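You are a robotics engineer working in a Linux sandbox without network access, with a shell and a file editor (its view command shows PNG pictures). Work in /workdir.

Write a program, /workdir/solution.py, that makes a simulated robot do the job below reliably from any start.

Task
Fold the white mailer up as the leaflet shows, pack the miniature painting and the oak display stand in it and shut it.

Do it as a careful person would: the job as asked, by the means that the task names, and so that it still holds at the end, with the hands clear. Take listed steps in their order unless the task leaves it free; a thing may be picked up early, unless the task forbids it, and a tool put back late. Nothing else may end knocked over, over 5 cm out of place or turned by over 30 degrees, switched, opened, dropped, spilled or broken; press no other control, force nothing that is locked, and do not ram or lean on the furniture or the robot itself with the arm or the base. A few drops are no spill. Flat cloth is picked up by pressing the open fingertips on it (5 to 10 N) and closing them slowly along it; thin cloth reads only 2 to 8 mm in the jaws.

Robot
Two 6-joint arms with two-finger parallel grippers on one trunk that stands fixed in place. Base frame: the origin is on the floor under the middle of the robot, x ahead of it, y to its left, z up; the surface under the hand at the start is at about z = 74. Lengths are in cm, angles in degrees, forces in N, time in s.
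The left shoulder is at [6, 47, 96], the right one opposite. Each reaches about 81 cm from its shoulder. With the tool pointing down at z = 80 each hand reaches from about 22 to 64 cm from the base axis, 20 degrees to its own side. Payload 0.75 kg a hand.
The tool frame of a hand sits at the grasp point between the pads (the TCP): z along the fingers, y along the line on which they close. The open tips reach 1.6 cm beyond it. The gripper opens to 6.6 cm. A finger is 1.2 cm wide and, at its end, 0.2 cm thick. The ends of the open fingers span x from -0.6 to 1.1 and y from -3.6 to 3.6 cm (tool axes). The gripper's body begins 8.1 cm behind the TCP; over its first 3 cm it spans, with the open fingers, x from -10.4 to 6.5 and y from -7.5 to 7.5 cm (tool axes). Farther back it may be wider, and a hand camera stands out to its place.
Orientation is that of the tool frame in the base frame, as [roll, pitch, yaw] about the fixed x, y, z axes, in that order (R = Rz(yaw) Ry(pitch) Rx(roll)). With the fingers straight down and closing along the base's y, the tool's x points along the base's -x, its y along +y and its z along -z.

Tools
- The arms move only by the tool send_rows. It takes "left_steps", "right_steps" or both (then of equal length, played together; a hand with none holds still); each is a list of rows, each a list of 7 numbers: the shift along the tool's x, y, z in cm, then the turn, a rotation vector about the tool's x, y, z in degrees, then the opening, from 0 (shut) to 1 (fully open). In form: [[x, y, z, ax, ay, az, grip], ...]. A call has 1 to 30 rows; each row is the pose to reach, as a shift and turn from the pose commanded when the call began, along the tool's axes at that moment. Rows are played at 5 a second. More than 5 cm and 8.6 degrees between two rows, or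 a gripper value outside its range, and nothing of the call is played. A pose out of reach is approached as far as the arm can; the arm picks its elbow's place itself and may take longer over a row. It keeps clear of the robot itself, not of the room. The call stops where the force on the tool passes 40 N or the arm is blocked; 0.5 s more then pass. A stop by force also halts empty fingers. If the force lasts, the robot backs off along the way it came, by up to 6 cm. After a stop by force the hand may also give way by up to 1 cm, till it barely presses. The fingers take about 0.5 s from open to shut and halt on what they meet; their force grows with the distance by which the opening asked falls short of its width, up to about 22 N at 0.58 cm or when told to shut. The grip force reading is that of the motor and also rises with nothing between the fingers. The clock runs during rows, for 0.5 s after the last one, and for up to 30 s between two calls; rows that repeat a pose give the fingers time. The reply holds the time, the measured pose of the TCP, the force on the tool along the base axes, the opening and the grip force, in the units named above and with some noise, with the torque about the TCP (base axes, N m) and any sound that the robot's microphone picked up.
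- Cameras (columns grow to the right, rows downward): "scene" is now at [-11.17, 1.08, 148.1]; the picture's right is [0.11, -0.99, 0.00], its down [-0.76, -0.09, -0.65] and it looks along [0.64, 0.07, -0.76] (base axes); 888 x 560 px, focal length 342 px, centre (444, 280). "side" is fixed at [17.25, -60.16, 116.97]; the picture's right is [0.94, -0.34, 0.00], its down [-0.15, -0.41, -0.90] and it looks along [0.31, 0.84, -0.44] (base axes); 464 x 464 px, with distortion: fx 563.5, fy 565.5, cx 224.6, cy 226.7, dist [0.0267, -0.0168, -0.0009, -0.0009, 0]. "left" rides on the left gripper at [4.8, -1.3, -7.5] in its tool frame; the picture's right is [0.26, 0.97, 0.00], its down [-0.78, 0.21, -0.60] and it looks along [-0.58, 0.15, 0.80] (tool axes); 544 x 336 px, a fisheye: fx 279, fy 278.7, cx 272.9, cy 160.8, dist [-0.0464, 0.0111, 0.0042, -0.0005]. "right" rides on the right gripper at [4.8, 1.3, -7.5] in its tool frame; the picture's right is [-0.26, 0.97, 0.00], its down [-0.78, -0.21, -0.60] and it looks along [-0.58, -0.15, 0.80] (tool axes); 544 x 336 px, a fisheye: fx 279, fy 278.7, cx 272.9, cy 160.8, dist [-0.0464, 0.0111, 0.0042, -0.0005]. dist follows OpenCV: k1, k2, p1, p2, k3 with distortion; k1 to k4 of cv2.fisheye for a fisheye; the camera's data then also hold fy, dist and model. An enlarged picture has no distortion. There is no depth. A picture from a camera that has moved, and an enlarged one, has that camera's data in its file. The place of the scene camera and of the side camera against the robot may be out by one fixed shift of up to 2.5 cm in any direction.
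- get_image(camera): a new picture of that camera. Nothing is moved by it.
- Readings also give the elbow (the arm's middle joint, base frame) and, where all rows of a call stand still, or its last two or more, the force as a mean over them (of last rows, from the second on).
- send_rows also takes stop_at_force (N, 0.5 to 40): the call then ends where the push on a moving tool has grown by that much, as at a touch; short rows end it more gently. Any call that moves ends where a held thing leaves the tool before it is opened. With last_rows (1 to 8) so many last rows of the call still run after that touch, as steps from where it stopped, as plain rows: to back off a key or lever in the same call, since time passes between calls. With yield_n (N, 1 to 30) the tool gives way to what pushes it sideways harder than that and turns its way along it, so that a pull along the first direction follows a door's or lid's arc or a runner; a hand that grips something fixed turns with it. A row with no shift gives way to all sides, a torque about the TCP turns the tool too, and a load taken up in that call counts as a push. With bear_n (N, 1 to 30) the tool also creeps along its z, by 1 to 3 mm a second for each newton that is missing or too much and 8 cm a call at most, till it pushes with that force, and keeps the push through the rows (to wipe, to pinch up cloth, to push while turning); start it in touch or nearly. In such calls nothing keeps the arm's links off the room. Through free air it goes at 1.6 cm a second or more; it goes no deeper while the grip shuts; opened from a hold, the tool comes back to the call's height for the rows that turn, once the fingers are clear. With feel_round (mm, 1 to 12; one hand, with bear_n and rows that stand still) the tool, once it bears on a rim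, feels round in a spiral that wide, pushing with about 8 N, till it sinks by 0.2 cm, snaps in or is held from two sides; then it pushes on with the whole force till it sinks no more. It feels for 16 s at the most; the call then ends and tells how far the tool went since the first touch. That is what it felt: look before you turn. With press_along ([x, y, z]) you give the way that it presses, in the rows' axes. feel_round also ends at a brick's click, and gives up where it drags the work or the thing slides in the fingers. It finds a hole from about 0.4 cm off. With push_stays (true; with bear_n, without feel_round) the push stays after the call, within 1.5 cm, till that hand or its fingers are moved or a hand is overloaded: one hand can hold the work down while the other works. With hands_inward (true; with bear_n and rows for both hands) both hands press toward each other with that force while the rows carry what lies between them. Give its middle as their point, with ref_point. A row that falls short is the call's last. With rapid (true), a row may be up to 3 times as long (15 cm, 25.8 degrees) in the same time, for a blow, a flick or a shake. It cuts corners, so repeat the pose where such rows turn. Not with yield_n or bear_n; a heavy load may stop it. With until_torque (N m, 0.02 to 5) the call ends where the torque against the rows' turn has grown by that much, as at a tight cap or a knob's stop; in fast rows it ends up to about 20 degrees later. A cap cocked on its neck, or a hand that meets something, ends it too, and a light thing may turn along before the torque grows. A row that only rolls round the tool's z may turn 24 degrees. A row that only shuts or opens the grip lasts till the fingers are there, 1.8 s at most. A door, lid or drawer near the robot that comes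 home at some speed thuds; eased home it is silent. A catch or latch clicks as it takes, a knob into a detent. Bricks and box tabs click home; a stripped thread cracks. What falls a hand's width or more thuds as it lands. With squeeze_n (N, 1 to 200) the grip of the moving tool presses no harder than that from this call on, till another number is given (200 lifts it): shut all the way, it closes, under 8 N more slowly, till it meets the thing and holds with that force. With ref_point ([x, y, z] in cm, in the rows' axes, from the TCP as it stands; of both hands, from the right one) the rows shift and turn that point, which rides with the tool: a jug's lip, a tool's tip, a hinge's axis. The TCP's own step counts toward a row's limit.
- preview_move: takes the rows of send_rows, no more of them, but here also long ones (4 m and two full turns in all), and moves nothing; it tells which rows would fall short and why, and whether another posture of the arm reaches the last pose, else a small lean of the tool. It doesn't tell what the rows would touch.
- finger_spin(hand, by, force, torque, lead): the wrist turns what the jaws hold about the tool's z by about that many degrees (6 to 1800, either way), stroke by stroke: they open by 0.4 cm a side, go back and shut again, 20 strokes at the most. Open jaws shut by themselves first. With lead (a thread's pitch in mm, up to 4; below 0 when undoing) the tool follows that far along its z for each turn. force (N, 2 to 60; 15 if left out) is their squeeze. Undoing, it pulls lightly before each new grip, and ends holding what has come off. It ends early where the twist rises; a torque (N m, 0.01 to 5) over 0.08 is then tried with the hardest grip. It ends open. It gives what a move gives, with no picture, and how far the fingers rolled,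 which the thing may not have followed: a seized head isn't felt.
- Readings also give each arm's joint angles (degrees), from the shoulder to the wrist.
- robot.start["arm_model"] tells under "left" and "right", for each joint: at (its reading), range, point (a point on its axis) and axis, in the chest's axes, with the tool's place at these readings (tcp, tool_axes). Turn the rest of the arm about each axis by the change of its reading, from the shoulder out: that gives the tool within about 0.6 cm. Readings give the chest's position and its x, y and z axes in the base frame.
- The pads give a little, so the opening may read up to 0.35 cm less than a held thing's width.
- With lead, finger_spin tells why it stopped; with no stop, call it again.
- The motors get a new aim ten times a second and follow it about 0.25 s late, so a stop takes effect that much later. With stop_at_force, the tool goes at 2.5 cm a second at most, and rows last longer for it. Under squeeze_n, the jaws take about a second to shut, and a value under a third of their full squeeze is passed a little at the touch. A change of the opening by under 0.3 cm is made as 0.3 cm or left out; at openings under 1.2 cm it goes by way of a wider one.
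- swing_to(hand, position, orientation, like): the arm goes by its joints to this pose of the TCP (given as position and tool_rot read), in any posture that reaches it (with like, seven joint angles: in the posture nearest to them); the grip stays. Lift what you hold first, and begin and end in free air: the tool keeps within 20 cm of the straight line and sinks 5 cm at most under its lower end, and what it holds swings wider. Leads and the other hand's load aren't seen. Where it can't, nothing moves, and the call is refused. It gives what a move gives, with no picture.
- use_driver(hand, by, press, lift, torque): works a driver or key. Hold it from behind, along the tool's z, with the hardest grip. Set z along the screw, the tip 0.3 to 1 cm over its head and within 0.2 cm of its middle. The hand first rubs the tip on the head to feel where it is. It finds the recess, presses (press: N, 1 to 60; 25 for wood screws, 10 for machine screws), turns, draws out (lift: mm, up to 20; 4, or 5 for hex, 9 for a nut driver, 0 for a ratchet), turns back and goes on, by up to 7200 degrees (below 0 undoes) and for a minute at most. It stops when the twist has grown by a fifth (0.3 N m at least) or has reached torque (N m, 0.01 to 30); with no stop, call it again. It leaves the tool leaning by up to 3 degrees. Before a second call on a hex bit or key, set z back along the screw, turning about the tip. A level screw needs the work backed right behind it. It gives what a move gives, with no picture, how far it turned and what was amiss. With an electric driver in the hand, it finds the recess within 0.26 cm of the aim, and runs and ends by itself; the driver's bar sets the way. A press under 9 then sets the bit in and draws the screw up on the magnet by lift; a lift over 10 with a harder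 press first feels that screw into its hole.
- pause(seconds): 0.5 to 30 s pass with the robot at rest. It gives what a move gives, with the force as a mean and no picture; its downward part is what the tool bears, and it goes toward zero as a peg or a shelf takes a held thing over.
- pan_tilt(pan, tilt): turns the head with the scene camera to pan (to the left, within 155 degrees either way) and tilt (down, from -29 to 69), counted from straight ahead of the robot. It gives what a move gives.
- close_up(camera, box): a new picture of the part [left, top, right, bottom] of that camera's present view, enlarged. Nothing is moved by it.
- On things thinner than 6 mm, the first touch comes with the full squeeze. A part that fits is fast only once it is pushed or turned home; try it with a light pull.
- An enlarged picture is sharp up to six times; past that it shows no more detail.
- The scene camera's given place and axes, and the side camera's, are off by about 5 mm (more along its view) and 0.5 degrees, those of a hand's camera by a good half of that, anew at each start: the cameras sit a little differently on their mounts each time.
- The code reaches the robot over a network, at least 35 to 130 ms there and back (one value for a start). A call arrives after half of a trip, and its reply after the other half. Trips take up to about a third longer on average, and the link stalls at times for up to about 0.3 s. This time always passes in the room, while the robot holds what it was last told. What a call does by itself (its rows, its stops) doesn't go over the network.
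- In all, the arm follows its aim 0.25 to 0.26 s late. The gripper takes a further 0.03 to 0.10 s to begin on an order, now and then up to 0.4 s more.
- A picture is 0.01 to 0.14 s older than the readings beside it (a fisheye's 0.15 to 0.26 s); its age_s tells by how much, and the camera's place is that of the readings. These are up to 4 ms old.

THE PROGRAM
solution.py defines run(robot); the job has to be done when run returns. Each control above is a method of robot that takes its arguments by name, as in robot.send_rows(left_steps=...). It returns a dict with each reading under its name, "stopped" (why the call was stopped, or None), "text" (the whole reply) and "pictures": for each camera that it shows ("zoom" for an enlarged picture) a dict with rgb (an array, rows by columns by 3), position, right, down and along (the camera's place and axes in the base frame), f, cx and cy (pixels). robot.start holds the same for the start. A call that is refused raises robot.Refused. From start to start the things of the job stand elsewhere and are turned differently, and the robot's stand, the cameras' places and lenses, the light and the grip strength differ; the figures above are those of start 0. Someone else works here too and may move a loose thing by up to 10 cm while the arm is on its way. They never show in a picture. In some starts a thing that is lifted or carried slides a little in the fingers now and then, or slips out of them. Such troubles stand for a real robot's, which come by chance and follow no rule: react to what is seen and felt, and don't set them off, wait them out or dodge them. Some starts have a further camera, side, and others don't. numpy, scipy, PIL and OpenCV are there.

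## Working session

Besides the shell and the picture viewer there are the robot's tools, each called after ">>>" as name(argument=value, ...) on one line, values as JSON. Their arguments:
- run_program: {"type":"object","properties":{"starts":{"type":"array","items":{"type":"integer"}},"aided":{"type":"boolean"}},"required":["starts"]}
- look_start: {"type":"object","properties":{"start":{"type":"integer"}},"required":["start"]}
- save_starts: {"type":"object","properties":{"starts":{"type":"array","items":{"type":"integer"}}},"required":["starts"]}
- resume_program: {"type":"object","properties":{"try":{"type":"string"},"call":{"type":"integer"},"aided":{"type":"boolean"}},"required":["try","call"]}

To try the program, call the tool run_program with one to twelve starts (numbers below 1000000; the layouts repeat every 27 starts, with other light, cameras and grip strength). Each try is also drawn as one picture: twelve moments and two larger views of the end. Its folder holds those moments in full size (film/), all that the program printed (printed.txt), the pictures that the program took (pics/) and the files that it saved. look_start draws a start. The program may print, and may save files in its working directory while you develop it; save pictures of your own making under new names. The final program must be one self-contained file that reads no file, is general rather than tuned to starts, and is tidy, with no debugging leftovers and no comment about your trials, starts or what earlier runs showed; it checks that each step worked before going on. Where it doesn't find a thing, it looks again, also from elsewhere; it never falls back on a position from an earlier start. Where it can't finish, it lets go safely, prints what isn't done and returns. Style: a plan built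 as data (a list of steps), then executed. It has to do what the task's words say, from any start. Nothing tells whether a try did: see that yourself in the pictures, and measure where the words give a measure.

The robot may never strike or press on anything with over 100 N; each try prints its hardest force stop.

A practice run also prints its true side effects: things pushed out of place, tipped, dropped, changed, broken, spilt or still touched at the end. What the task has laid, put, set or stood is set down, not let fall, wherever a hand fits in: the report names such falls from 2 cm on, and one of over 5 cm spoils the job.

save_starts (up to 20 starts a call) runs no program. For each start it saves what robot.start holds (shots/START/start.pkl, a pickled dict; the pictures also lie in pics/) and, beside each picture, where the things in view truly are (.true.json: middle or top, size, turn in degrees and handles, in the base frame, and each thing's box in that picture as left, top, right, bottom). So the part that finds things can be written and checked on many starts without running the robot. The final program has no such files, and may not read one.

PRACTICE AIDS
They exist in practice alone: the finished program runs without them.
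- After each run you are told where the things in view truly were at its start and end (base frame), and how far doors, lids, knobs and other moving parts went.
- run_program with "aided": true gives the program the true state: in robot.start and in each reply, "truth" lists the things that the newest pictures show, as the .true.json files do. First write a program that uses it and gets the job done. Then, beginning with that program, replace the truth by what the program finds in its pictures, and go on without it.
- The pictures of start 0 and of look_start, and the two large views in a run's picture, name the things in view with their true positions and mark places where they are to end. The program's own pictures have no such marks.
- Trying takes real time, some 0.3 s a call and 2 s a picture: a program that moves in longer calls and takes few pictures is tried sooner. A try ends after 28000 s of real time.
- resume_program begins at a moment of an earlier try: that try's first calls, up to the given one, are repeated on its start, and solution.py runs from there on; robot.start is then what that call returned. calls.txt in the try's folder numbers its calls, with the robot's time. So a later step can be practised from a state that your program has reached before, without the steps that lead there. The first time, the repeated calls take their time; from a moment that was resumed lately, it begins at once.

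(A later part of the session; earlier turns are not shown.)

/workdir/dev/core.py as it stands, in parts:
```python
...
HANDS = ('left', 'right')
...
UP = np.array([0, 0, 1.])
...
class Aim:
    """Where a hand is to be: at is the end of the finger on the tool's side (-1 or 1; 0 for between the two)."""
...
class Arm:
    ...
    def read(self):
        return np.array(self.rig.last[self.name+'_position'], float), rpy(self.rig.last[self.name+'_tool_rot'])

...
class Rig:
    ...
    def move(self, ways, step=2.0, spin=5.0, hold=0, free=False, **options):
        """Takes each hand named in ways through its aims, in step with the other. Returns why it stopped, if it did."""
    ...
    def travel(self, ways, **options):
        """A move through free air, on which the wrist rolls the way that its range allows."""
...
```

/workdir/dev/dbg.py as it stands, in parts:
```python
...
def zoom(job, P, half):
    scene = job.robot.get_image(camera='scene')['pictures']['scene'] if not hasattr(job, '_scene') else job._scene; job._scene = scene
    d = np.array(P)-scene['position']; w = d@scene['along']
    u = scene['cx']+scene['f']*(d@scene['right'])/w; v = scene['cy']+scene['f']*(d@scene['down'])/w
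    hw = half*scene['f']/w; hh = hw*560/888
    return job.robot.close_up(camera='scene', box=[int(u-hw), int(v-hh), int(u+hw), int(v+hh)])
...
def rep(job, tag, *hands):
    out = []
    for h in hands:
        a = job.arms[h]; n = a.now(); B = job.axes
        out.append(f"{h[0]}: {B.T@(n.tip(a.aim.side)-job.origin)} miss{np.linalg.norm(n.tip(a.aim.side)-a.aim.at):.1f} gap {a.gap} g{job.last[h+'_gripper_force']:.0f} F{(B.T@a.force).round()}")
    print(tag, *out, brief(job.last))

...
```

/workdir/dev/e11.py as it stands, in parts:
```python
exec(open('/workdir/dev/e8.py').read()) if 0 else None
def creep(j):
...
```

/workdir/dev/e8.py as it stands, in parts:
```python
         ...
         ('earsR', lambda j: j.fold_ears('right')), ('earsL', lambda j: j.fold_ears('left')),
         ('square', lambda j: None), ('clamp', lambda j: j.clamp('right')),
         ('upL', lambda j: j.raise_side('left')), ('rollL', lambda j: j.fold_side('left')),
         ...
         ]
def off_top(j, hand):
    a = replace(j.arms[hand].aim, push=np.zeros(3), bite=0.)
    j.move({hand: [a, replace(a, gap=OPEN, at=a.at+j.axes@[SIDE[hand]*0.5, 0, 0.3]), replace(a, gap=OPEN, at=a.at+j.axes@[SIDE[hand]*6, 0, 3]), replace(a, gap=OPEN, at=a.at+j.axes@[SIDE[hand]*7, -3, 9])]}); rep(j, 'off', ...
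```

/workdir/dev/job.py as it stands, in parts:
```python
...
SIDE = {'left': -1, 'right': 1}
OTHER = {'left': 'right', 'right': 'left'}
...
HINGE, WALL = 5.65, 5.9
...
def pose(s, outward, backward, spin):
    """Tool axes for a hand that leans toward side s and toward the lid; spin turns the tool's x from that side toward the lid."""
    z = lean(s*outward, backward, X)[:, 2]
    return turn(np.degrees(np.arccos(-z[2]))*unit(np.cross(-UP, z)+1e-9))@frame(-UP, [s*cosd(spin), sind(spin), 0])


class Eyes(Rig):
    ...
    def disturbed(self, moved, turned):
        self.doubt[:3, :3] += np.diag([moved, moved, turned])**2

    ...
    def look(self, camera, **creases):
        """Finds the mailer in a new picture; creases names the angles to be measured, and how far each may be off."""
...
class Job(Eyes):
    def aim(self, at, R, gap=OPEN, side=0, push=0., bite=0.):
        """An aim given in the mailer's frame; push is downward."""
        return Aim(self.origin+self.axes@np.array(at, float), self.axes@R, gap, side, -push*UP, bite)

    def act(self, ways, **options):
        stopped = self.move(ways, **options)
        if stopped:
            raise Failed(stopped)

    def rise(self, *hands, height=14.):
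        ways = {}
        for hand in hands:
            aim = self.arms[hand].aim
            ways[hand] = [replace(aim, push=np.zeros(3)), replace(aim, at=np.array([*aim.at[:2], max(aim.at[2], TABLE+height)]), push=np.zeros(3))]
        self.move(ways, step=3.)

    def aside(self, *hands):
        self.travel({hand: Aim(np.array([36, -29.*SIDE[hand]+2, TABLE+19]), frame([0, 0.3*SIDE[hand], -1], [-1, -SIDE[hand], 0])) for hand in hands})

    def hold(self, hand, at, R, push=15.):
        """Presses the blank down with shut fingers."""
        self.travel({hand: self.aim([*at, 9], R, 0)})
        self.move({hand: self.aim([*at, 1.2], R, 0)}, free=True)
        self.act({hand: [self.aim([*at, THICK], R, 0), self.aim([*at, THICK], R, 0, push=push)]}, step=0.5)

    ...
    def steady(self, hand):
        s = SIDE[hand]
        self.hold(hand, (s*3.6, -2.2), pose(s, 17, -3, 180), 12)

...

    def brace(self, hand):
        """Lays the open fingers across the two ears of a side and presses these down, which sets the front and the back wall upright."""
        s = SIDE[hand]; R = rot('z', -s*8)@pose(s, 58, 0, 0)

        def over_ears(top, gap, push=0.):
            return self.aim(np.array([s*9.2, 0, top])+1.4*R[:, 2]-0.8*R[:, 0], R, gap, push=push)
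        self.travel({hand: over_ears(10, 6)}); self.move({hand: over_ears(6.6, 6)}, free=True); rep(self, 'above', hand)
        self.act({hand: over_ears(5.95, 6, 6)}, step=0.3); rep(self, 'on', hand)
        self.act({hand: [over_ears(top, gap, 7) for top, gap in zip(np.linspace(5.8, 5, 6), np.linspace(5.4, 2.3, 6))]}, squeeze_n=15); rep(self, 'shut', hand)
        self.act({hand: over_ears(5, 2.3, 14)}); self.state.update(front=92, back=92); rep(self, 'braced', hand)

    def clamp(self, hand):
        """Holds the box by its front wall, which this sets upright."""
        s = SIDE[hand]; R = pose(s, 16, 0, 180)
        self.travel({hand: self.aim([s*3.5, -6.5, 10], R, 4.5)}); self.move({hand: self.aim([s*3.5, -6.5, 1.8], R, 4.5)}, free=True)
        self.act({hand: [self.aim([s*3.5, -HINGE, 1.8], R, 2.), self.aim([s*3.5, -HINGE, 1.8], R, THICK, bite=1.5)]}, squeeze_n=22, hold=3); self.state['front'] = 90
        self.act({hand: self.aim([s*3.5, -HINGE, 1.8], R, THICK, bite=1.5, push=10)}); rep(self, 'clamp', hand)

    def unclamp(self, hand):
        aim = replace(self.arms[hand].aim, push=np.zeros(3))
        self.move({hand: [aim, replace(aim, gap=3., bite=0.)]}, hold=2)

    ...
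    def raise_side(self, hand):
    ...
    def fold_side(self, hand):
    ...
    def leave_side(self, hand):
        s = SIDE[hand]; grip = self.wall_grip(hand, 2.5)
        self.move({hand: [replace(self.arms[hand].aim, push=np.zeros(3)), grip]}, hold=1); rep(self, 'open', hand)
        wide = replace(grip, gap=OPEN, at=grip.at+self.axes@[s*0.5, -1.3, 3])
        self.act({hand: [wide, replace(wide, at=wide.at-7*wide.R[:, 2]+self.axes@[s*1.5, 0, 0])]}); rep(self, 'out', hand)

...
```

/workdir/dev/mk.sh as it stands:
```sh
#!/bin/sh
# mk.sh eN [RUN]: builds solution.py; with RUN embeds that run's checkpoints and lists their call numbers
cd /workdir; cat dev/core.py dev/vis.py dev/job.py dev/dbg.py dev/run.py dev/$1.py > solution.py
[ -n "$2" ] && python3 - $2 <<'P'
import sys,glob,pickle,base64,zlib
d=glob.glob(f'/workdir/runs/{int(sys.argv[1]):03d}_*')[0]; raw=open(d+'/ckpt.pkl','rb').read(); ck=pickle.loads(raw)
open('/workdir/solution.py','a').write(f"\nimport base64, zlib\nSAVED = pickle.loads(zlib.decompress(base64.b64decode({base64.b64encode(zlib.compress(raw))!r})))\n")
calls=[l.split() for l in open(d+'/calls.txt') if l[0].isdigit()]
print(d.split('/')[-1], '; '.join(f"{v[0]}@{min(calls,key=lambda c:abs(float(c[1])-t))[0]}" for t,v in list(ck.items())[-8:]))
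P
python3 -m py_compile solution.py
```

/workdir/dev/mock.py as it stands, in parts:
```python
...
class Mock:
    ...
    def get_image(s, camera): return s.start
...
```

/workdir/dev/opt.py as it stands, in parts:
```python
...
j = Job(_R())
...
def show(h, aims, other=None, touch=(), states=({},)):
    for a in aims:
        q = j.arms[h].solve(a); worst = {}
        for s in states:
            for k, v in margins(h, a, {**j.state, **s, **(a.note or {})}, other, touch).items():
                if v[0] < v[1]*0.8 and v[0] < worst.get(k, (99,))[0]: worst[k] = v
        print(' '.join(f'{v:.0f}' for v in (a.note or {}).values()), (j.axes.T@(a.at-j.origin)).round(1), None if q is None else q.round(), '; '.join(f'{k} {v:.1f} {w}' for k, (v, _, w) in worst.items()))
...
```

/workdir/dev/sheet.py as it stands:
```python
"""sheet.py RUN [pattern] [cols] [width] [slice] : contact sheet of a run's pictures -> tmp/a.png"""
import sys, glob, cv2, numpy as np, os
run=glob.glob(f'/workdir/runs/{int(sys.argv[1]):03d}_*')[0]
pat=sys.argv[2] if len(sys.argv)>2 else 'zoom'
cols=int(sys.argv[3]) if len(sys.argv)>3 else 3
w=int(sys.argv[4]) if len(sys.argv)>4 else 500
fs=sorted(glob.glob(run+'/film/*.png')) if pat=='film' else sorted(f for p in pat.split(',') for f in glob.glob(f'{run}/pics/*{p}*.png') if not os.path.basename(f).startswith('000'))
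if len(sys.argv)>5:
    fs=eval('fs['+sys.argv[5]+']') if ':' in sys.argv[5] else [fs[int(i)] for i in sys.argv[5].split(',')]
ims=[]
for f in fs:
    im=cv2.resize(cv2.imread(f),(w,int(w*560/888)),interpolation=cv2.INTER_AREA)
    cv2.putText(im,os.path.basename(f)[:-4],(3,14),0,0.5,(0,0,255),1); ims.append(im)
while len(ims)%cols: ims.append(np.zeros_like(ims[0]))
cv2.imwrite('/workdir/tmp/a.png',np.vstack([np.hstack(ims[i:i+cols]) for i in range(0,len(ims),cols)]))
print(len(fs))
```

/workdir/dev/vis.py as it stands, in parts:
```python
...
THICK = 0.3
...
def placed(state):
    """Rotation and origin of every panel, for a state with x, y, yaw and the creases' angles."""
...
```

View /workdir/runs/048_start4/film.png

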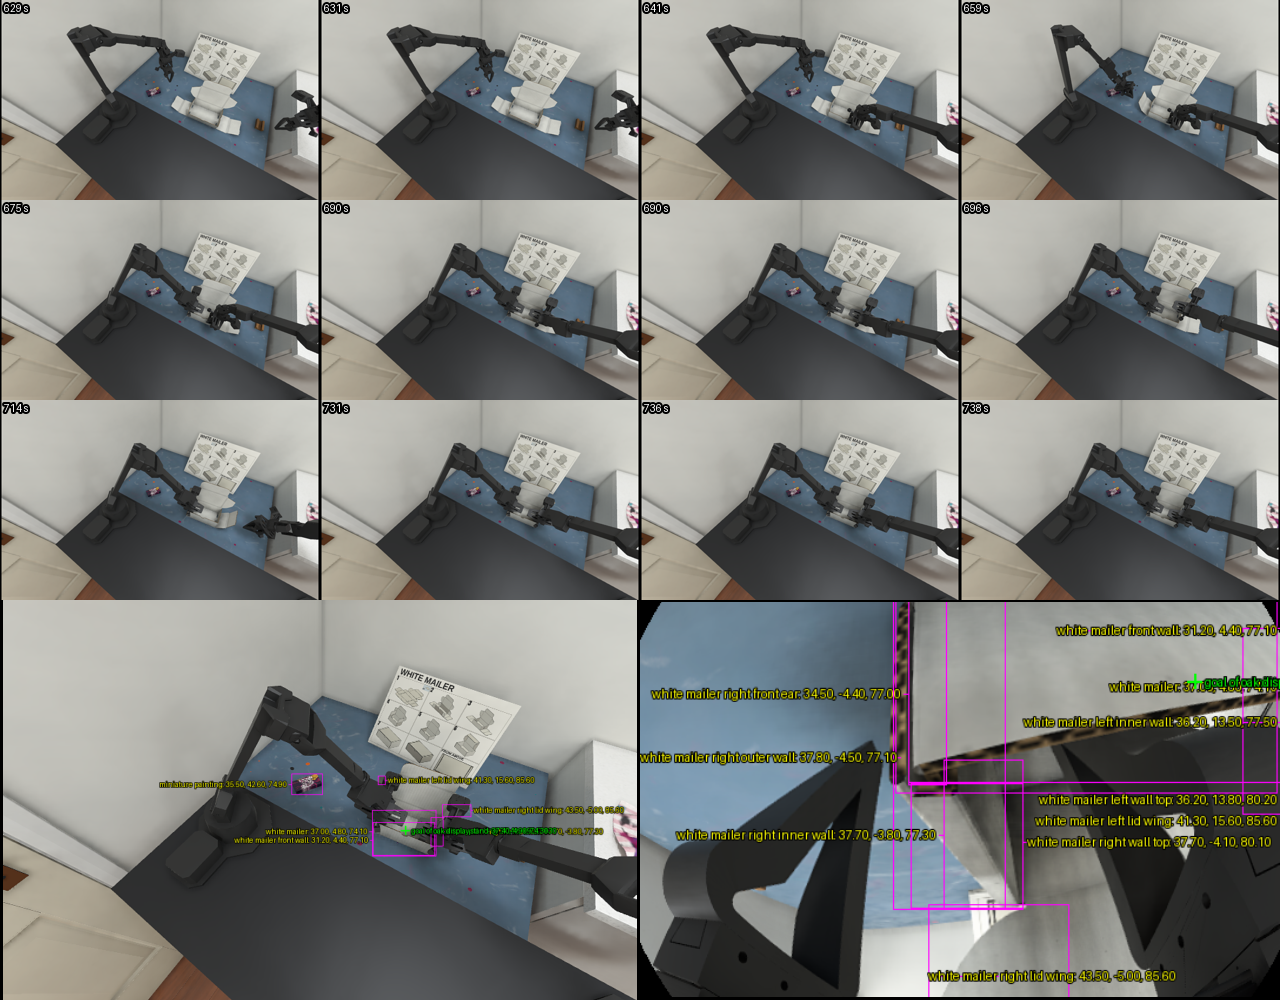

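```bash
cd /workdir
cat > tmp/t9.py <<'E'
exec(open('/workdir/dev/opt.py').read())
j.state=dict(x=36.9,y=4.1,yaw=-86,front=92,back=92,**{'left front ear':85,'left back ear':85,'right front ear':90,'right back ear':90,'left inner':24,'right inner':24,'left wing':14})
for yaw in (-86,-90):
  j.state['yaw']=yaw
  for h in ('right','left'):
    s=SIDE[h]
    aims=[j.aim([s*8.99,2.64,1.75],pose(s,0,-lam,-90),0.3) for lam in (42,47,52)]
    show(h,aims,touch=(f'{h} back ear',))
E
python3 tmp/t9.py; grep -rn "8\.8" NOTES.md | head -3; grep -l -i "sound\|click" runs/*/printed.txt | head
```

```text
 [9.  2.6 1.8] [ 64.  44.  92. -64.  40. 110.] front 0.2 rail; right front ear 0.4 rail; right front ear/f -0.5 finger
 [9.  2.6 1.8] [ 66.  45.  94. -73.  42. 120.] front 0.1 rail; right front ear 0.1 rail; right front ear/f -0.8 finger
 [9.  2.6 1.8] [ 67.  46.  95. -81.  45. 128.] front -0.1 rail; front/f 0.0 finger; right front ear -0.1 rail; right front ear/f -1.3 finger
 [-9.   2.6  1.8] [ 62.  36. 110. -72.  40. 126.] front 0.2 rail; left front ear 0.4 rail; left front ear/f -0.6 finger
 [-9.   2.6  1.8] [ 63.  37. 110. -80.  43. 135.] front 0.1 rail; left front ear 0.1 rail; left front ear/f -0.9 finger
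 [-9.   2.6  1.8] [ 65.  39. 111. -85.  48. 141.] front -0.1 rail; front/f 0.0 finger; left front ear -0.0 rail; left front ear/f -1.4 finger
 [9.  2.6 1.8] [ 65.  44.  91. -62.  44. 112.] front 0.2 rail; right front ear 0.4 rail; right front ear/f -0.5 finger
 [9.  2.6 1.8] [ 67.  45.  92. -70.  46. 120.] front 0.1 rail; right front ear 0.1 rail; right front ear/f -0.8 finger
 [9.  2.6 1.8] [ 68.  47.  93. -77.  49. 127.] front -0.1 rail; front/f 0.0 finger; right front ear -0.1 rail; right front ear/f -1.3 finger
 [-9.   2.6  1.8] [ 60.  36. 111. -77.  37. 126.] front 0.2 rail; left front ear 0.4 rail; left front ear/f -0.6 finger
 [-9.   2.6  1.8] [ 62.  37. 112. -85.  40. 135.] front 0.1 rail; left front ear 0.1 rail; left front ear/f -0.9 finger
 [-9.   2.6  1.8] [ 64.  39. 113. -91.  45. 143.] front -0.1 rail; front/f 0.0 finger; left front ear -0.0 rail; left front ear/f -1.4 finger
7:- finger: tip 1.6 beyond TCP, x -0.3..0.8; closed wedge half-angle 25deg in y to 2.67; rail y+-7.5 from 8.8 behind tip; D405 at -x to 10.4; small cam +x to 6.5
```

```bash
cd /workdir; cp dev/job.py dev/job_ctx7.py; python3 - <<'E'
import re
s=open('dev/job.py').read()
a=s.index("    def brace(self, hand):"); b=s.index("    def clamp(self, hand):")
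s=s[:a]+'''    def brace(self, hand):
        """Holds both walls upright: the fingers pull the back ear down, and the gripper's body bears on the front wall."""
        s = SIDE[hand]; R = self.axes@pose(s, 0, -47, -90); ear = f'{hand} back ear'

        def on_ear(back, gap, shift=(0, 0, 0), **more):
            axes, origin = placed({**self.state, 'back': back, ear: 90})[ear]
            return Aim(origin+axes@[s*11.95, HINGE+1.8, 0]+self.axes@shift, R, gap, **more)
        back = self.state['back']; self.steady(OTHER[hand])
        self.travel({hand: [on_ear(back, 4, (0, -5, 8)), on_ear(back, 4, (0, -4, 0.5))]}); rep(self, 'near', hand)
        for dy in (-2, -1.2, -0.6, -0.2):
            self.act({hand: on_ear(back, 4, (0, dy, 0))}, step=0.5); rep(self, f'in {dy}', hand)
        self.act({hand: on_ear(back, THICK, (0, -0.2, 0), bite=1.5)}, squeeze_n=22, hold=3); rep(self, 'pinch', hand)
        self.act({hand: on_ear(93, THICK, bite=1.5, push=-8*UP)}, step=0.3); rep(self, 'pulled', hand)
        self.state.update(front=92, back=92)
        self.rise(OTHER[hand]); rep(self, 'alone', hand)

'''+s[b:]
open('dev/job.py','w').write(s)
s=open('dev/e8.py').read()
a=s.index("         ('square', lambda j: None)"); b=s.index("def off_top")
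s=s[:a]+'''         ('square', lambda j: None), ('brace', lambda j: j.brace('right')),
         ('upL', lambda j: j.raise_side('left')), ('rollL', lambda j: j.fold_side('left')),
         ('letgo', lambda j: (j.unclamp('right'), rep(j, 'unclamped', 'right'), unbrace(j, 'right'))),
         ('upR', lambda j: j.raise_side('right')), ('rollR', lambda j: j.fold_side('right')),
         ('out', lambda j: (j.leave_side('right'), j.leave_side('left'), j.aside(*HANDS), j.disturbed(0.7, 3), j.look('scene', front=4, back=4, lid=4))),
         ]
def unbrace(j, hand):
    a = j.arms[hand].aim; j.move({hand: [replace(a, at=a.at+j.axes@[0, -2, 1]), replace(a, at=a.at+j.axes@[SIDE[hand]*1, -5, 8])]}); rep(j, 'off', hand)
'''+s[b:]
open('dev/e8.py','w').write(s)
E
sh dev/mk.sh e8 39; python3 dev/mock.py 4 brace
```

```text
039_start4 wing@97; front@124; fork@148; drag3@159; backover@176; earsR@196; earsL@217; square@227
brace t=562: l lid card 0.5 rail@-4,-2,0; l tuck card 0.7 rail@-4,-2,11; l left_wing card -0.1 rail@-4,-2,0; r front fcard -0.0 finger@9,-1,3; r right_front_ear fcard -0.1 finger@9,3,2; r right_back_ear fcard 0.1 finger@9,3,2; r front card -0.0 cam@9,3,2; r right_front_ear card 0.3 rail@9,3,2; hands 1.8 @9,2,2
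upL t=577: l tuck card 0.6 rail@-6,-2,13; r right_front_ear fcard -0.1 finger@9,3,2; r right_back_ear fcard 0.1 finger@9,3,2; r front card 0.2 rail@9,3,2; r right_front_ear card 0.4 rail@9,3,2
rollL t=589: l left_front_ear fcard -0.1 finger@-9,-1,1; l left_outer fcard -0.1 finger@-9,-1,1; l left_top fcard -0.1 finger@-9,-1,1; l left_inner fcard -0.1 finger@-9,-1,1; l left_wing card 0.2 d405@-9,-1,1; r right_front_ear fcard -0.1 finger@9,3,2; r right_back_ear fcard 0.1 finger@9,3,2; r front card 0.2 rail@9,3,2; r right_front_ear card 0.4 rail@9,3,2; hands 2.2 @9,3,2
letgo t=592: l left_front_ear fcard -0.1 finger@-9,-1,1; l left_outer fcard -0.1 finger@-9,-1,1; l left_top fcard -0.1 finger@-9,-1,1; l left_inner fcard -0.1 finger@-9,-1,1; l left_wing card 0.2 d405@-9,-1,1; r front fcard 0.0 finger@9,1,3; r front card 0.2 rail@9,3,2; r right_front_ear card 0.4 rail@9,3,2
upR t=607: l left_front_ear fcard -0.1 finger@-9,-1,1; l left_outer fcard -0.1 finger@-9,-1,1; l left_top fcard -0.1 finger@-9,-1,1; l left_inner fcard -0.1 finger@-9,-1,1; l left_wing card 0.2 d405@-9,-1,1
rollR t=619: l left_front_ear fcard -0.1 finger@-9,-1,1; l left_outer fcard -0.1 finger@-9,-1,1; l left_top fcard -0.1 finger@-9,-1,1; l left_inner fcard -0.1 finger@-9,-1,1; l left_wing card 0.2 d405@-9,-1,1; r right_front_ear fcard -0.1 finger@9,-1,1; r right_outer fcard -0.1 finger@9,-1,1; r right_top fcard -0.1 finger@9,-1,1; r right_inner fcard -0.1 finger@9,-1,1; hands 2.2 @8,-1,2
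out t=627: l left_front_ear fcard -0.1 finger@-9,-1,1; l left_outer fcard -0.1 finger@-9,-1,1; l left_top fcard -0.1 finger@-9,-1,1; l left_inner fcard -0.1 finger@-9,-1,1; l left_wing card 0.2 d405@-9,-1,1
```

```bash
cd /workdir; sed -i 's/self.hold(hand, (s\*3.6, -2.2), pose(s, 17, -3, 180), 12)/self.hold(hand, (s*3.8, -1.1), pose(s, 19, -14, 180), 12)/' dev/job.py; sh dev/mk.sh e8 39; python3 dev/mock.py 4 earsR | head -4 | cut -c1-600
```

```text
039_start4 wing@97; front@124; fork@148; drag3@159; backover@176; earsR@196; earsL@217; square@227
earsR t=440: l front card 0.7 rail@-4,-1,0; l left_front_ear card 0.6 rail@-4,-1,0; r right_front_ear fcard 0.0 finger@6,-3,3; r right_back_ear fcard 0.0 finger@13,7,3
earsL t=543: l left_front_ear fcard 0.0 finger@-6,-3,3; l left_back_ear fcard 0.0 finger@-13,7,3; r front card 0.7 rail@4,-1,0; r right_front_ear card 0.9 rail@4,-1,0
square t=543: 
brace t=562: l front fcard -0.0 finger@-4,-1,0; l front card 0.7 rail@-4,-1,0; l left_front_ear card 0.9 rail@-4,-1,0; l left_wing card 0.3 rail@-4,-1,0; r front fcard -0.0 finger@9,-1,3; r right_front_ear fcard -0.1 finger@9,3,2; r right_back_ear fcard 0.1 finger@9,3,2; r front card -0.0 cam@9,3,2; r right_front_ear card 0.3 rail@9,3,2; hands 2.3 @9,1,2
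```

```bash
cd /workdir; python3 - <<'E'
s=open('dev/job.py').read()
s=s.replace("self.hold(hand, (s*3.8, -1.1), pose(s, 19, -14, 180), 12)","self.hold(hand, (s*3.6, -2.2), pose(s, 17, -3, 180), 12)")
s=s.replace("back = self.state['back']; self.steady(OTHER[hand])","back = self.state['back']; self.hold(OTHER[hand], (-s*4.4, -1.4), pose(-s, 13, -12, 180), 12)")
open('dev/job.py','w').write(s)
E
sh dev/mk.sh e8 39; python3 dev/mock.py 4 brace | head -1 | cut -c1-600
```

```text
039_start4 wing@97; front@124; fork@148; drag3@159; backover@176; earsR@196; earsL@217; square@227
brace t=562: l front fcard -0.1 finger@-4,-1,0; l left_wing card 0.5 rail@-4,-1,0; r front fcard -0.0 finger@9,-1,3; r right_front_ear fcard -0.1 finger@9,3,2; r right_back_ear fcard 0.1 finger@9,3,2; r front card -0.0 cam@9,3,2; r right_front_ear card 0.3 rail@9,3,2; hands 1.8 @9,1,2
```

>>> resume_program(try="039_start4", call=227, aided=true)

```text
start 4: the program ran to its end; ended at 695 s after 42 calls; force stops 0; side effects: mailer left back ear is still touched; mailer left front ear is still touched; mailer flap is still touched; picture: runs/050_start4/film.png
truly, at the start (base frame, cm): white mailer middle [36.2, 12.9, 74.1], turned -126.0 degrees; miniature painting middle [35.5, 42.6, 74.9], turned -35.0 degrees; white mailer inside top [36.5, 12.7, 74.3], turned -126.0 degrees; oak display stand middle [43.8, -13.6, 74.8], turned -30.0 degrees; white mailer right wall top middle [27.1, 0.2, 74.1], turned to 0.0 degrees (shut 90.0, open 0.0); white mailer right outer wall middle [29.0, 2.9, 74.1], turned to -0.0 degrees (shut 90.0, open 0.0); white mailer right inner wall middle [25.2, -2.4, 74.1], turned to 0.0 degrees (shut 90.0, open 0.0); white mailer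 right back ear middle [36.4, -1.4, 74.1], turned to 0.0 degrees (shut 90.0, open 0.0); white mailer right front ear middle [22.6, 8.5, 74.1], turned to -0.0 degrees (shut 90.0, open 0.0); white mailer right lid wing middle [44.1, -5.5, 74.1], turned to 0.0 degrees (shut 90.0, open 0.0); white mailer back wall middle [43.2, 7.9, 74.1], turned to -0.0 degrees (shut 90.0, open 0.0); white mailer front wall middle [29.2, 17.9, 74.1], turned to 0.0 degrees (shut 90.0, open 0.0); white mailer lid middle [50.1, 3.0, 74.1], turned to -0.0 degrees (shut 90.0, open 0.0); white mailer left front ear middle [36.0, 27.2, 74.1], turned to -0.0 degrees (shut 90.0, open 0.0); white mailer left inner wall middle [47.2, 28.2, 74.1], turned to 0.0 degrees (shut 90.0, open 0.0); white mailer left wall top middle [45.3, 25.6, 74.1], turned to 0.0 degrees (shut 90.0, open 0.0)
truly, at the end (base frame, cm): white mailer middle [35.9, 3.5, 74.6], turned -84.0 degrees; miniature painting middle [35.5, 42.6, 74.9], turned -35.0 degrees; white mailer inside top [36.3, 3.5, 74.7], turned -84.0 degrees; oak display stand middle [48.0, -27.3, 74.8], turned 1.0 degrees; white mailer left back ear middle [38.0, 13.1, 76.9], turned to 83.3 degrees (shut 90.0, open 0.0); white mailer left front ear middle [31.7, 13.1, 76.9], turned to 69.3 degrees (shut 90.0, open 0.0); white mailer left outer wall middle [34.7, 15.7, 74.2], turned to 2.6 degrees (shut 90.0, open 0.0); white mailer left wall top middle [34.3, 18.9, 74.2], turned to -1.0 degrees (shut 90.0, open 0.0); white mailer right front ear middle [33.8, -5.7, 77.7], turned to 89.2 degrees (shut 90.0, open 0.0); white mailer right lid wing middle [42.7, -5.8, 86.5], turned to 0.0 degrees (shut 90.0, open 0.0); white mailer left lid wing middle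 [40.1, 14.7, 85.6], turned to 13.5 degrees (shut 90.0, open 0.0); white mailer left inner wall middle [34.0, 21.9, 75.4], turned to 26.2 degrees (shut 90.0, open 0.0); white mailer right back ear middle [39.9, -5.3, 77.7], turned to 84.7 degrees (shut 90.0, open 0.0); white mailer back wall middle [41.4, 4.1, 77.5], turned to 92.3 degrees (shut 90.0, open 0.0); white mailer right outer wall middle [37.2, -8.8, 75.1], turned to 0.5 degrees (shut 90.0, open 0.0); white mailer front wall middle [30.4, 3.0, 77.5], turned to 91.6 degrees (shut 90.0, open 0.0)
truly, parts that move: white mailer right wall top turns from 90 (shut) to 0 (open) degrees: 0 at the start, 0 to 0.4 on the way, 0.4 at the end; white mailer right outer wall turns from 90 (shut) to 0 (open) degrees: -0 at the start, -0 to 0.8 on the way, 0.5 at the end; white mailer right inner wall turns from 90 (shut) to 0 (open) degrees: 0 at the start, 0 to 22.6 on the way, 22.6 at the end; white mailer right back ear turns from 90 (shut) to 0 (open) degrees: 0 at the start, 0 to 93.5 on the way, 84.7 at the end; white mailer right front ear turns from 90 (shut) to 0 (open) degrees: -0 at the start, -0 to 92.1 on the way, 89.2 at the end; white mailer right lid wing turns from 90 (shut) to 0 (open) degrees: 0 at the start, 0 to 0 on the way, 0 at the end; white mailer back wall turns from 90 (shut) to 0 (open) degrees: -0 at the start, -0 to 92.4 on the way, 92.3 at the end; white mailer front wall turns from 90 (shut) to 0 (open) degrees: 0 at the start, 0 to 92.4 on the way, 91.6 at the end
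bE=81 LfE=61 RbE=93 RfE=89 Rin=23 b=80 f=80
pulled r: [9.29 2.7  1.69] miss0.3 gap 0.22 g26 F[-1. -0. 16.] box 37.0,4.1,-85 LbE=81 LfE=61 RbE=93 RfE=90 Rin=23 b=92 f=80
alone r: [9.29 2.7  1.69] miss0.3 gap 0.2 g26 F[-2. -0. 14.] box 37.0,4.1,-85 LfE=61 LlidW=14 RbE=93 RfE=90 Rin=23 b=92 f=80 lid=1
   box 37.0,4.1,-85 LfE=61 LlidW=14 RbE=92 RfE=90 Rin=23 b=92 f=80 lid=1
== upL
up 0 l: [-19.36  -1.52   3.82] miss0.3 gap 0.0 g20 F[-4. -2. -9.] box 37.0,4.1,-85 LfE=61 Lin=39 Lout=1 Ltop=7 RbE=92 RfE=90 Rin=23 b=92 f=80
up 3 l: [-15.91  -1.61   7.3 ] miss0.2 gap 0.0 g20 F[-2.  0. -9.] box 36.9,4.1,-84 LfE=61 Lin=49 LlidW=14 Lout=2 Ltop=3 RbE=92 RfE=90 Rin=23 b=92
up 6 l: [-11.49  -1.6    9.65] miss0.2 gap 0.0 g20 F[-9. -8.  3.] box 36.9,4.1,-84 LbE=81 LfE=61 Lin=26 LlidW=14 RbE=92 RfE=90 Rin=23 b=92
up 9 l: [-6.16 -1.62  9.88] miss0.4 gap 0.0 g20 F[-10.  -6.   4.] box 36.9,4.1,-84 LbE=81 LfE=61 LlidW=14 RbE=92 RfE=90 Rin=23 b=92 f=80 lid=1
off l: [-21.13  -1.71   7.49] miss0.1 gap 0.0 g20 F[ 6.  9. -8.] box 36.9,4.1,-84 Lin=26 Ltop=-1 RbE=92 RfE=90 Rin=23 b=92 f=80 lid=1
   box 36.9,4.1,-84 Lin=26 Ltop=-1 RbE=92 RfE=90 Rin=23 b=92 f=80 lid=1
== rollL
side 13 l: [-6.58 -1.43  6.22] miss0.5 gap 4.03 g0 F[-10.  -6.   3.] box 36.9,4.1,-84 LbE=81 LfE=61 LlidW=14 Ltop=-1 RbE=92 RfE=90 Rin=23 b=92
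side 16 l: [-6.57 -0.9   4.62] miss0.4 gap 3.44 g0 F[-11.  -4.   6.] box 36.8,4.1,-84 LbE=81 LfE=61 LlidW=14 Ltop=-1 RbE=92 RfE=90 Rin=23 b=92
side 19 l: [-6.44 -0.41  3.83] miss0.9 gap 3.15 g0 F[-9. -1. 13.] box 36.7,4.1,-83 LbE=81 LfE=65 LlidW=14 Ltop=-1 RbE=92 RfE=91 Rin=23 b=92
side 22 l: [-6.55  0.49  3.06] miss2.2 gap 3.44 g0 F[-24.  -2.  20.] box 36.7,4.0,-83 LbE=81 LfE=61 LlidW=14 Ltop=-1 RbE=92 RfE=91 Rin=23 b=92
squeeze l: [-9.04 -0.04  2.62] miss1.6 gap 0.22 g23 F[-2.  6. 14.] box 36.5,3.9,-82 LbE=83 LfE=69 Lin=26 LlidW=14 Ltop=-1 RbE=93 RfE=92 b=92
down l: [-9.02 -0.02  2.62] miss1.9 gap 0.21 g23 F[-2.  2. 33.] box 36.5,3.9,-82 LbE=83 LfE=69 Lin=26 LlidW=14 Ltop=-1 RbE=93 RfE=92 b=92
   box 36.5,3.9,-82 LbE=83 LfE=69 Lin=26 LlidW=14 Ltop=-1 RbE=94 RfE=92 b=92
== letgo
unclamped r: [9.02 2.51 1.73] miss0.1 gap 3.0 g0 F[-0. -0. -2.] box 36.5,3.9,-82 LbE=83 LfE=69 Lin=26 LlidW=14 Ltop=-1 RbE=94 RfE=92 b=92
off r: [10.1  -2.27  9.92] miss0.2 gap 3.0 g0 F[-13.   7.  -8.] box 35.9,3.5,-85 tilt3 LbE=83 LfE=69 Lin=26 LlidW=14 Lout=3 Ltop=-1 RbE=85 RfE=89 b=92 f=92
   box 35.9,3.5,-84 tilt3 LbE=83 LfE=69 Lin=26 LlidW=14 Lout=3 Ltop=-1 RbE=85 RfE=89 b=92 f=92
FAILED lost
```

```bash
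cd /workdir; cut -c1-200 runs/050_start4/printed.txt | head -12; python3 dev/sheet.py 50 film 3 600 2:8
```

```text
resumed after square 630.5 630.5
== brace
near r: [ 8.54 -1.11  3.35] miss0.8 gap 3.91 g0 F[ 16. -10.  15.] box 36.8,4.0,-86 LbE=81 LfE=78 RbE=85 RfE=89 Rin=23 b=83 f=75
in -2 r: [8.38 0.78 3.53] miss1.5 gap 3.84 g0 F[ 19. -14.  20.] box 36.8,4.0,-86 LbE=81 LfE=35 RbE=85 RfE=89 Rin=23 b=83 f=92
in -1.2 r: [8.78 1.6  2.23] miss0.2 gap 3.98 g0 F[13. -9.  7.] box 36.8,4.0,-86 LbE=81 LfE=61 RbE=85 RfE=89 Rin=23 b=83 f=80
in -0.6 r: [8.73 2.13 2.2 ] miss0.3 gap 3.98 g0 F[13. -7.  7.] box 36.8,4.0,-86 LbE=81 LfE=61 RbE=85 RfE=89 Rin=23 b=83 f=80
in -0.2 r: [8.87 2.64 2.14] miss0.1 gap 3.98 g0 F[12. -7.  7.] box 36.8,4.0,-86 LbE=81 LfE=61 RbE=85 RfE=89 Rin=23 b=83 f=80
pinch r: [9.24 3.17 2.56] miss0.7 gap 0.22 g26 F[-4.  4. -4.] box 37.0,4.1,-85 LbE=81 LfE=61 RbE=93 RfE=89 Rin=23 b=80 f=80
pulled r: [9.29 2.7  1.69] miss0.3 gap 0.22 g26 F[-1. -0. 16.] box 37.0,4.1,-85 LbE=81 LfE=61 RbE=93 RfE=90 Rin=23 b=92 f=80
alone r: [9.29 2.7  1.69] miss0.3 gap 0.2 g26 F[-2. -0. 14.] box 37.0,4.1,-85 LfE=61 LlidW=14 RbE=93 RfE=90 Rin=23 b=92 f=80 lid=1
   box 37.0,4.1,-85 LfE=61 LlidW=14 RbE=92 RfE=90 Rin=23 b=92 f=80 lid=1
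== upL
6
```

View /workdir/tmp/a.png

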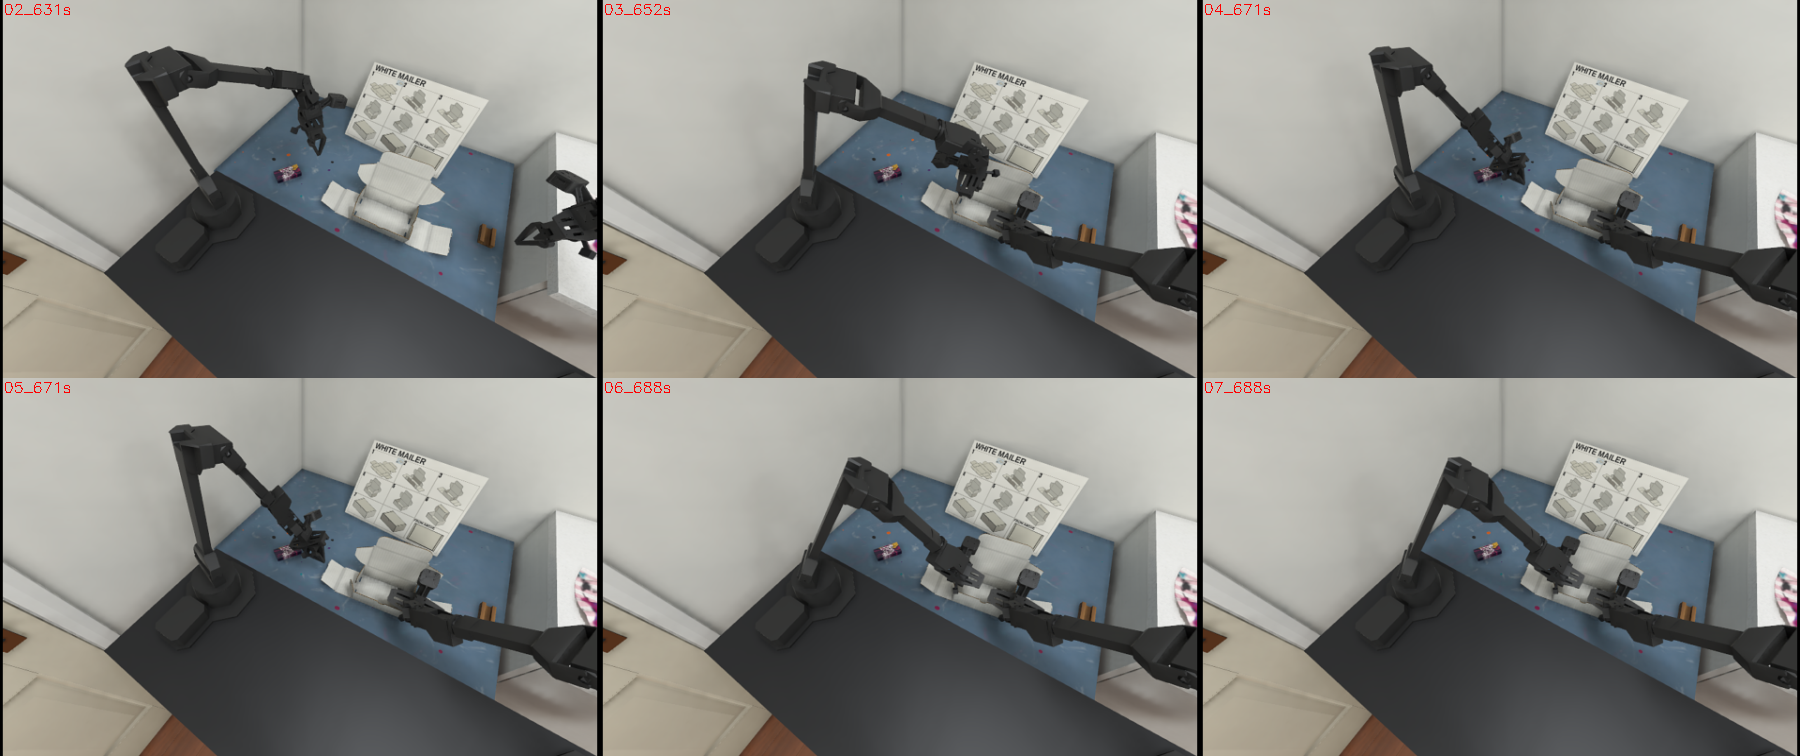

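```bash
cd /workdir; cat > dev/e12.py <<'E'
def probe(j):
    j.steady('left'); hand = 'right'
    for lam, z in ((43, 1.5), (48, 1.8), (38, 1.0)):
        R = pose(1, 0, -lam, -90)
        j.travel({hand: [j.aim([8.99, 1.3, 8], R, 3.), j.aim([8.99, 1.3, z], R, 3.)]}); rep(j, f'near {lam}', hand)
        for y in np.arange(2.2, 5.1, 0.4):
            j.act({hand: j.aim([8.99, y, z], R, 3.)}, step=0.5); rep(j, f'in {y:.1f}', hand)
        if lam == 43: zoom(j, j.origin+j.axes@[8, -3, 6], 12); j.robot.get_image(camera='right')
        j.act({hand: j.aim([8.99, 1.3, z], R, 3.)})
STEPS = [('square', None), ('probe', probe)]
E
sh dev/mk.sh e12 39
```

```text
039_start4 wing@97; front@124; fork@148; drag3@159; backover@176; earsR@196; earsL@217; square@227
```

>>> resume_program(try="039_start4", call=227, aided=true)

```text
start 4: the program ran to its end; ended at 674 s after 40 calls; force stops 0; side effects: mailer is still touched; picture: runs/051_start4/film.png
truly, at the start (base frame, cm): white mailer middle [36.2, 12.9, 74.1], turned -126.0 degrees; miniature painting middle [35.5, 42.6, 74.9], turned -35.0 degrees; white mailer inside top [36.5, 12.7, 74.3], turned -126.0 degrees; oak display stand middle [43.8, -13.6, 74.8], turned -30.0 degrees; white mailer right wall top middle [27.1, 0.2, 74.1], turned to 0.0 degrees (shut 90.0, open 0.0); white mailer right outer wall middle [29.0, 2.9, 74.1], turned to -0.0 degrees (shut 90.0, open 0.0); white mailer right inner wall middle [25.2, -2.4, 74.1], turned to 0.0 degrees (shut 90.0, open 0.0); white mailer right back ear middle [36.4, -1.4, 74.1], turned to 0.0 degrees (shut 90.0, open 0.0); white mailer right front ear middle [22.6, 8.5, 74.1], turned to -0.0 degrees (shut 90.0, open 0.0); white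 mailer right lid wing middle [44.1, -5.5, 74.1], turned to 0.0 degrees (shut 90.0, open 0.0); white mailer back wall middle [43.2, 7.9, 74.1], turned to -0.0 degrees (shut 90.0, open 0.0); white mailer front wall middle [29.2, 17.9, 74.1], turned to 0.0 degrees (shut 90.0, open 0.0); white mailer lid middle [50.1, 3.0, 74.1], turned to -0.0 degrees (shut 90.0, open 0.0); white mailer left front ear middle [36.0, 27.2, 74.1], turned to -0.0 degrees (shut 90.0, open 0.0); white mailer left inner wall middle [47.2, 28.2, 74.1], turned to 0.0 degrees (shut 90.0, open 0.0); white mailer left wall top middle [45.3, 25.6, 74.1], turned to 0.0 degrees (shut 90.0, open 0.0)
truly, at the end (base frame, cm): white mailer middle [37.5, 4.3, 74.1], turned -82.0 degrees; miniature painting middle [35.5, 42.6, 74.9], turned -35.0 degrees; white mailer inside top [37.9, 4.3, 74.3], turned -82.0 degrees; oak display stand middle [48.0, -27.3, 74.8], turned 1.0 degrees; white mailer right front ear middle [35.1, -5.2, 77.4], turned to 89.1 degrees (shut 90.0, open 0.0); white mailer right outer wall middle [39.2, -7.9, 74.2], turned to 0.0 degrees (shut 90.0, open 0.0); white mailer right back ear middle [42.4, -4.4, 77.3], turned to 84.6 degrees (shut 90.0, open 0.0); white mailer left front ear middle [32.4, 13.4, 77.3], turned to 71.2 degrees (shut 90.0, open 0.0); white mailer front wall middle [31.4, 3.4, 77.0], turned to 80.2 degrees (shut 90.0, open 0.0); white mailer right wall top middle [39.6, -11.2, 74.2], turned to 0.4 degrees (shut 90.0, open 0.0); white mailer left back ear middle [39.8, 14.1, 77.3], turned to 80.7 degrees (shut 90.0, open 0.0); white mailer left outer wall middle [35.8, 16.4, 74.2], turned to 0.1 degrees (shut 90.0, open 0.0); white mailer back wall middle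 [43.6, 5.1, 77.1], turned to 81.2 degrees (shut 90.0, open 0.0); white mailer right inner wall middle [40.0, -14.1, 75.3], turned to 22.6 degrees (shut 90.0, open 0.0); white mailer left wall top middle [35.4, 19.7, 74.2], turned to 0.2 degrees (shut 90.0, open 0.0); white mailer right lid wing middle [46.2, -5.0, 85.5], turned to 0.0 degrees (shut 90.0, open 0.0)
truly, parts that move: white mailer right wall top turns from 90 (shut) to 0 (open) degrees: 0 at the start, 0 to 0.4 on the way, 0.4 at the end; white mailer right outer wall turns from 90 (shut) to 0 (open) degrees: -0 at the start, -0 to -0 on the way, 0 at the end; white mailer right inner wall turns from 90 (shut) to 0 (open) degrees: 0 at the start, 0 to 22.6 on the way, 22.6 at the end; white mailer right back ear turns from 90 (shut) to 0 (open) degrees: 0 at the start, 0 to 85.4 on the way, 84.6 at the end; white mailer right front ear turns from 90 (shut) to 0 (open) degrees: -0 at the start, -0 to 89.1 on the way, 89.1 at the end; white mailer right lid wing turns from 90 (shut) to 0 (open) degrees: 0 at the start, 0 to 0 on the way, 0 at the end; white mailer back wall turns from 90 (shut) to 0 (open) degrees: -0 at the start, -0 to 83.3 on the way, 81.2 at the end; white mailer front wall turns from 90 (shut) to 0 (open) degrees: 0 at the start, 0 to 92.4 on the way, 80.2 at the end
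13.   7.] box 37.0,4.1,-85 LbE=81 LfE=82 RbE=85 RfE=89 Rin=23 b=82 f=92
in 5.0 r: [8.5  4.77 1.79] miss0.6 gap 3.0 g0 F[ 15. -13.   7.] box 37.3,4.2,-83 LbE=81 LfE=76 RbE=85 RfE=89 Rin=23 b=81 f=92
near 48 r: [8.88 1.56 1.91] miss0.3 gap 3.0 g0 F[14. -7.  8.] box 37.3,4.2,-83 LbE=81 LfE=75 RbE=85 RfE=89 Rin=23 b=81 f=80
in 2.2 r: [8.71 2.17 2.02] miss0.4 gap 3.0 g0 F[14. -7.  7.] box 37.3,4.2,-83 LbE=81 LfE=75 RbE=85 RfE=89 Rin=23 b=81 f=80
in 2.6 r: [8.58 2.55 1.97] miss0.4 gap 3.0 g0 F[14. -8.  7.] box 37.3,4.2,-83 LbE=81 LfE=75 RbE=85 RfE=89 Rin=23 b=81 f=80
in 3.0 r: [8.61 2.92 1.93] miss0.4 gap 3.0 g0 F[13. -8.  8.] box 37.3,4.2,-83 LbE=81 LfE=75 RbE=85 RfE=89 Rin=23 b=81 f=80
in 3.4 r: [8.7  3.51 2.11] miss0.4 gap 3.0 g0 F[13. -7.  7.] box 37.3,4.2,-83 LbE=81 LfE=75 RbE=85 RfE=89 Rin=23 b=81 f=80
in 3.8 r: [8.58 3.88 2.11] miss0.5 gap 3.0 g0 F[14. -9.  8.] box 37.3,4.2,-83 LbE=81 LfE=75 RbE=85 RfE=89 Rin=23 b=81 f=80
in 4.2 r: [8.5  4.2  2.17] miss0.6 gap 3.0 g0 F[14. -9.  7.] box 37.3,4.2,-83 LbE=81 LfE=75 RbE=85 RfE=89 Rin=23 b=81 f=84
in 4.6 r: [8.46 4.46 2.13] miss0.6 gap 3.0 g0 F[13. -9.  8.] box 37.3,4.2,-83 LbE=81 LfE=75 RbE=85 RfE=89 Rin=23 b=81 f=86
in 5.0 r: [8.41 4.84 2.14] miss0.7 gap 3.0 g0 F[ 13. -10.   7.] box 37.3,4.2,-83 LbE=81 LfE=75 RbE=85 RfE=89 Rin=23 b=81 f=90
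near 38 r: [8.65 1.22 1.38] miss0.5 gap 3.0 g0 F[14. -8.  7.] box 37.3,4.2,-83 LbE=81 LfE=75 RbE=85 RfE=89 Rin=23 b=81 f=78
in 2.2 r: [8.56 2.07 1.17] miss0.5 gap 3.0 g0 F[13. -8.  6.] box 37.3,4.2,-83 LbE=81 LfE=75 RbE=85 RfE=89 Rin=23 b=81 f=78
in 2.6 r: [8.74 2.54 1.11] miss0.3 gap 3.0 g0 F[ 12. -10.   6.] box 37.3,4.2,-83 LbE=81 LfE=75 RbE=85 RfE=89 Rin=23 b=81 f=78
in 3.0 r: [8.73 3.02 1.1 ] miss0.3 gap 3.0 g0 F[13. -9.  8.] box 37.3,4.2,-83 LbE=81 LfE=75 RbE=85 RfE=89 Rin=23 b=81 f=78
in 3.4 r: [8.74 3.33 1.18] miss0.3 gap 3.0 g0 F[ 13. -10.   7.] box 37.3,4.2,-83 LbE=81 LfE=75 RbE=85 RfE=89 Rin=23 b=81 f=81
in 3.8 r: [8.81 3.74 1.18] miss0.3 gap 3.0 g0 F[ 12. -10.   6.] box 37.3,4.2,-83 LbE=81 LfE=75 RbE=85 RfE=89 Rin=23 b=81 f=86
in 4.2 r: [8.76 4.17 1.16] miss0.3 gap 3.0 g0 F[ 15. -10.   8.] box 37.3,4.2,-83 LbE=81 LfE=75 RbE=85 RfE=89 Rin=23 b=81 f=90
in 4.6 r: [8.74 4.44 1.15] miss0.3 gap 3.0 g0 F[ 14. -12.   7.] box 37.3,4.2,-83 LbE=81 LfE=75 RbE=85 RfE=89 Rin=23 b=81 f=92
in 5.0 r: [8.51 4.78 1.14] miss0.5 gap 3.0 g0 F[ 18. -13.   8.] box 37.5,4.3,-82 LbE=81 LfE=71 RbE=85 RfE=89 Rin=23 b=81 f=92
   box 37.5,4.3,-82 LbE=81 LfE=71 RbE=85 RfE=89 Rin=23 b=81 f=80
```

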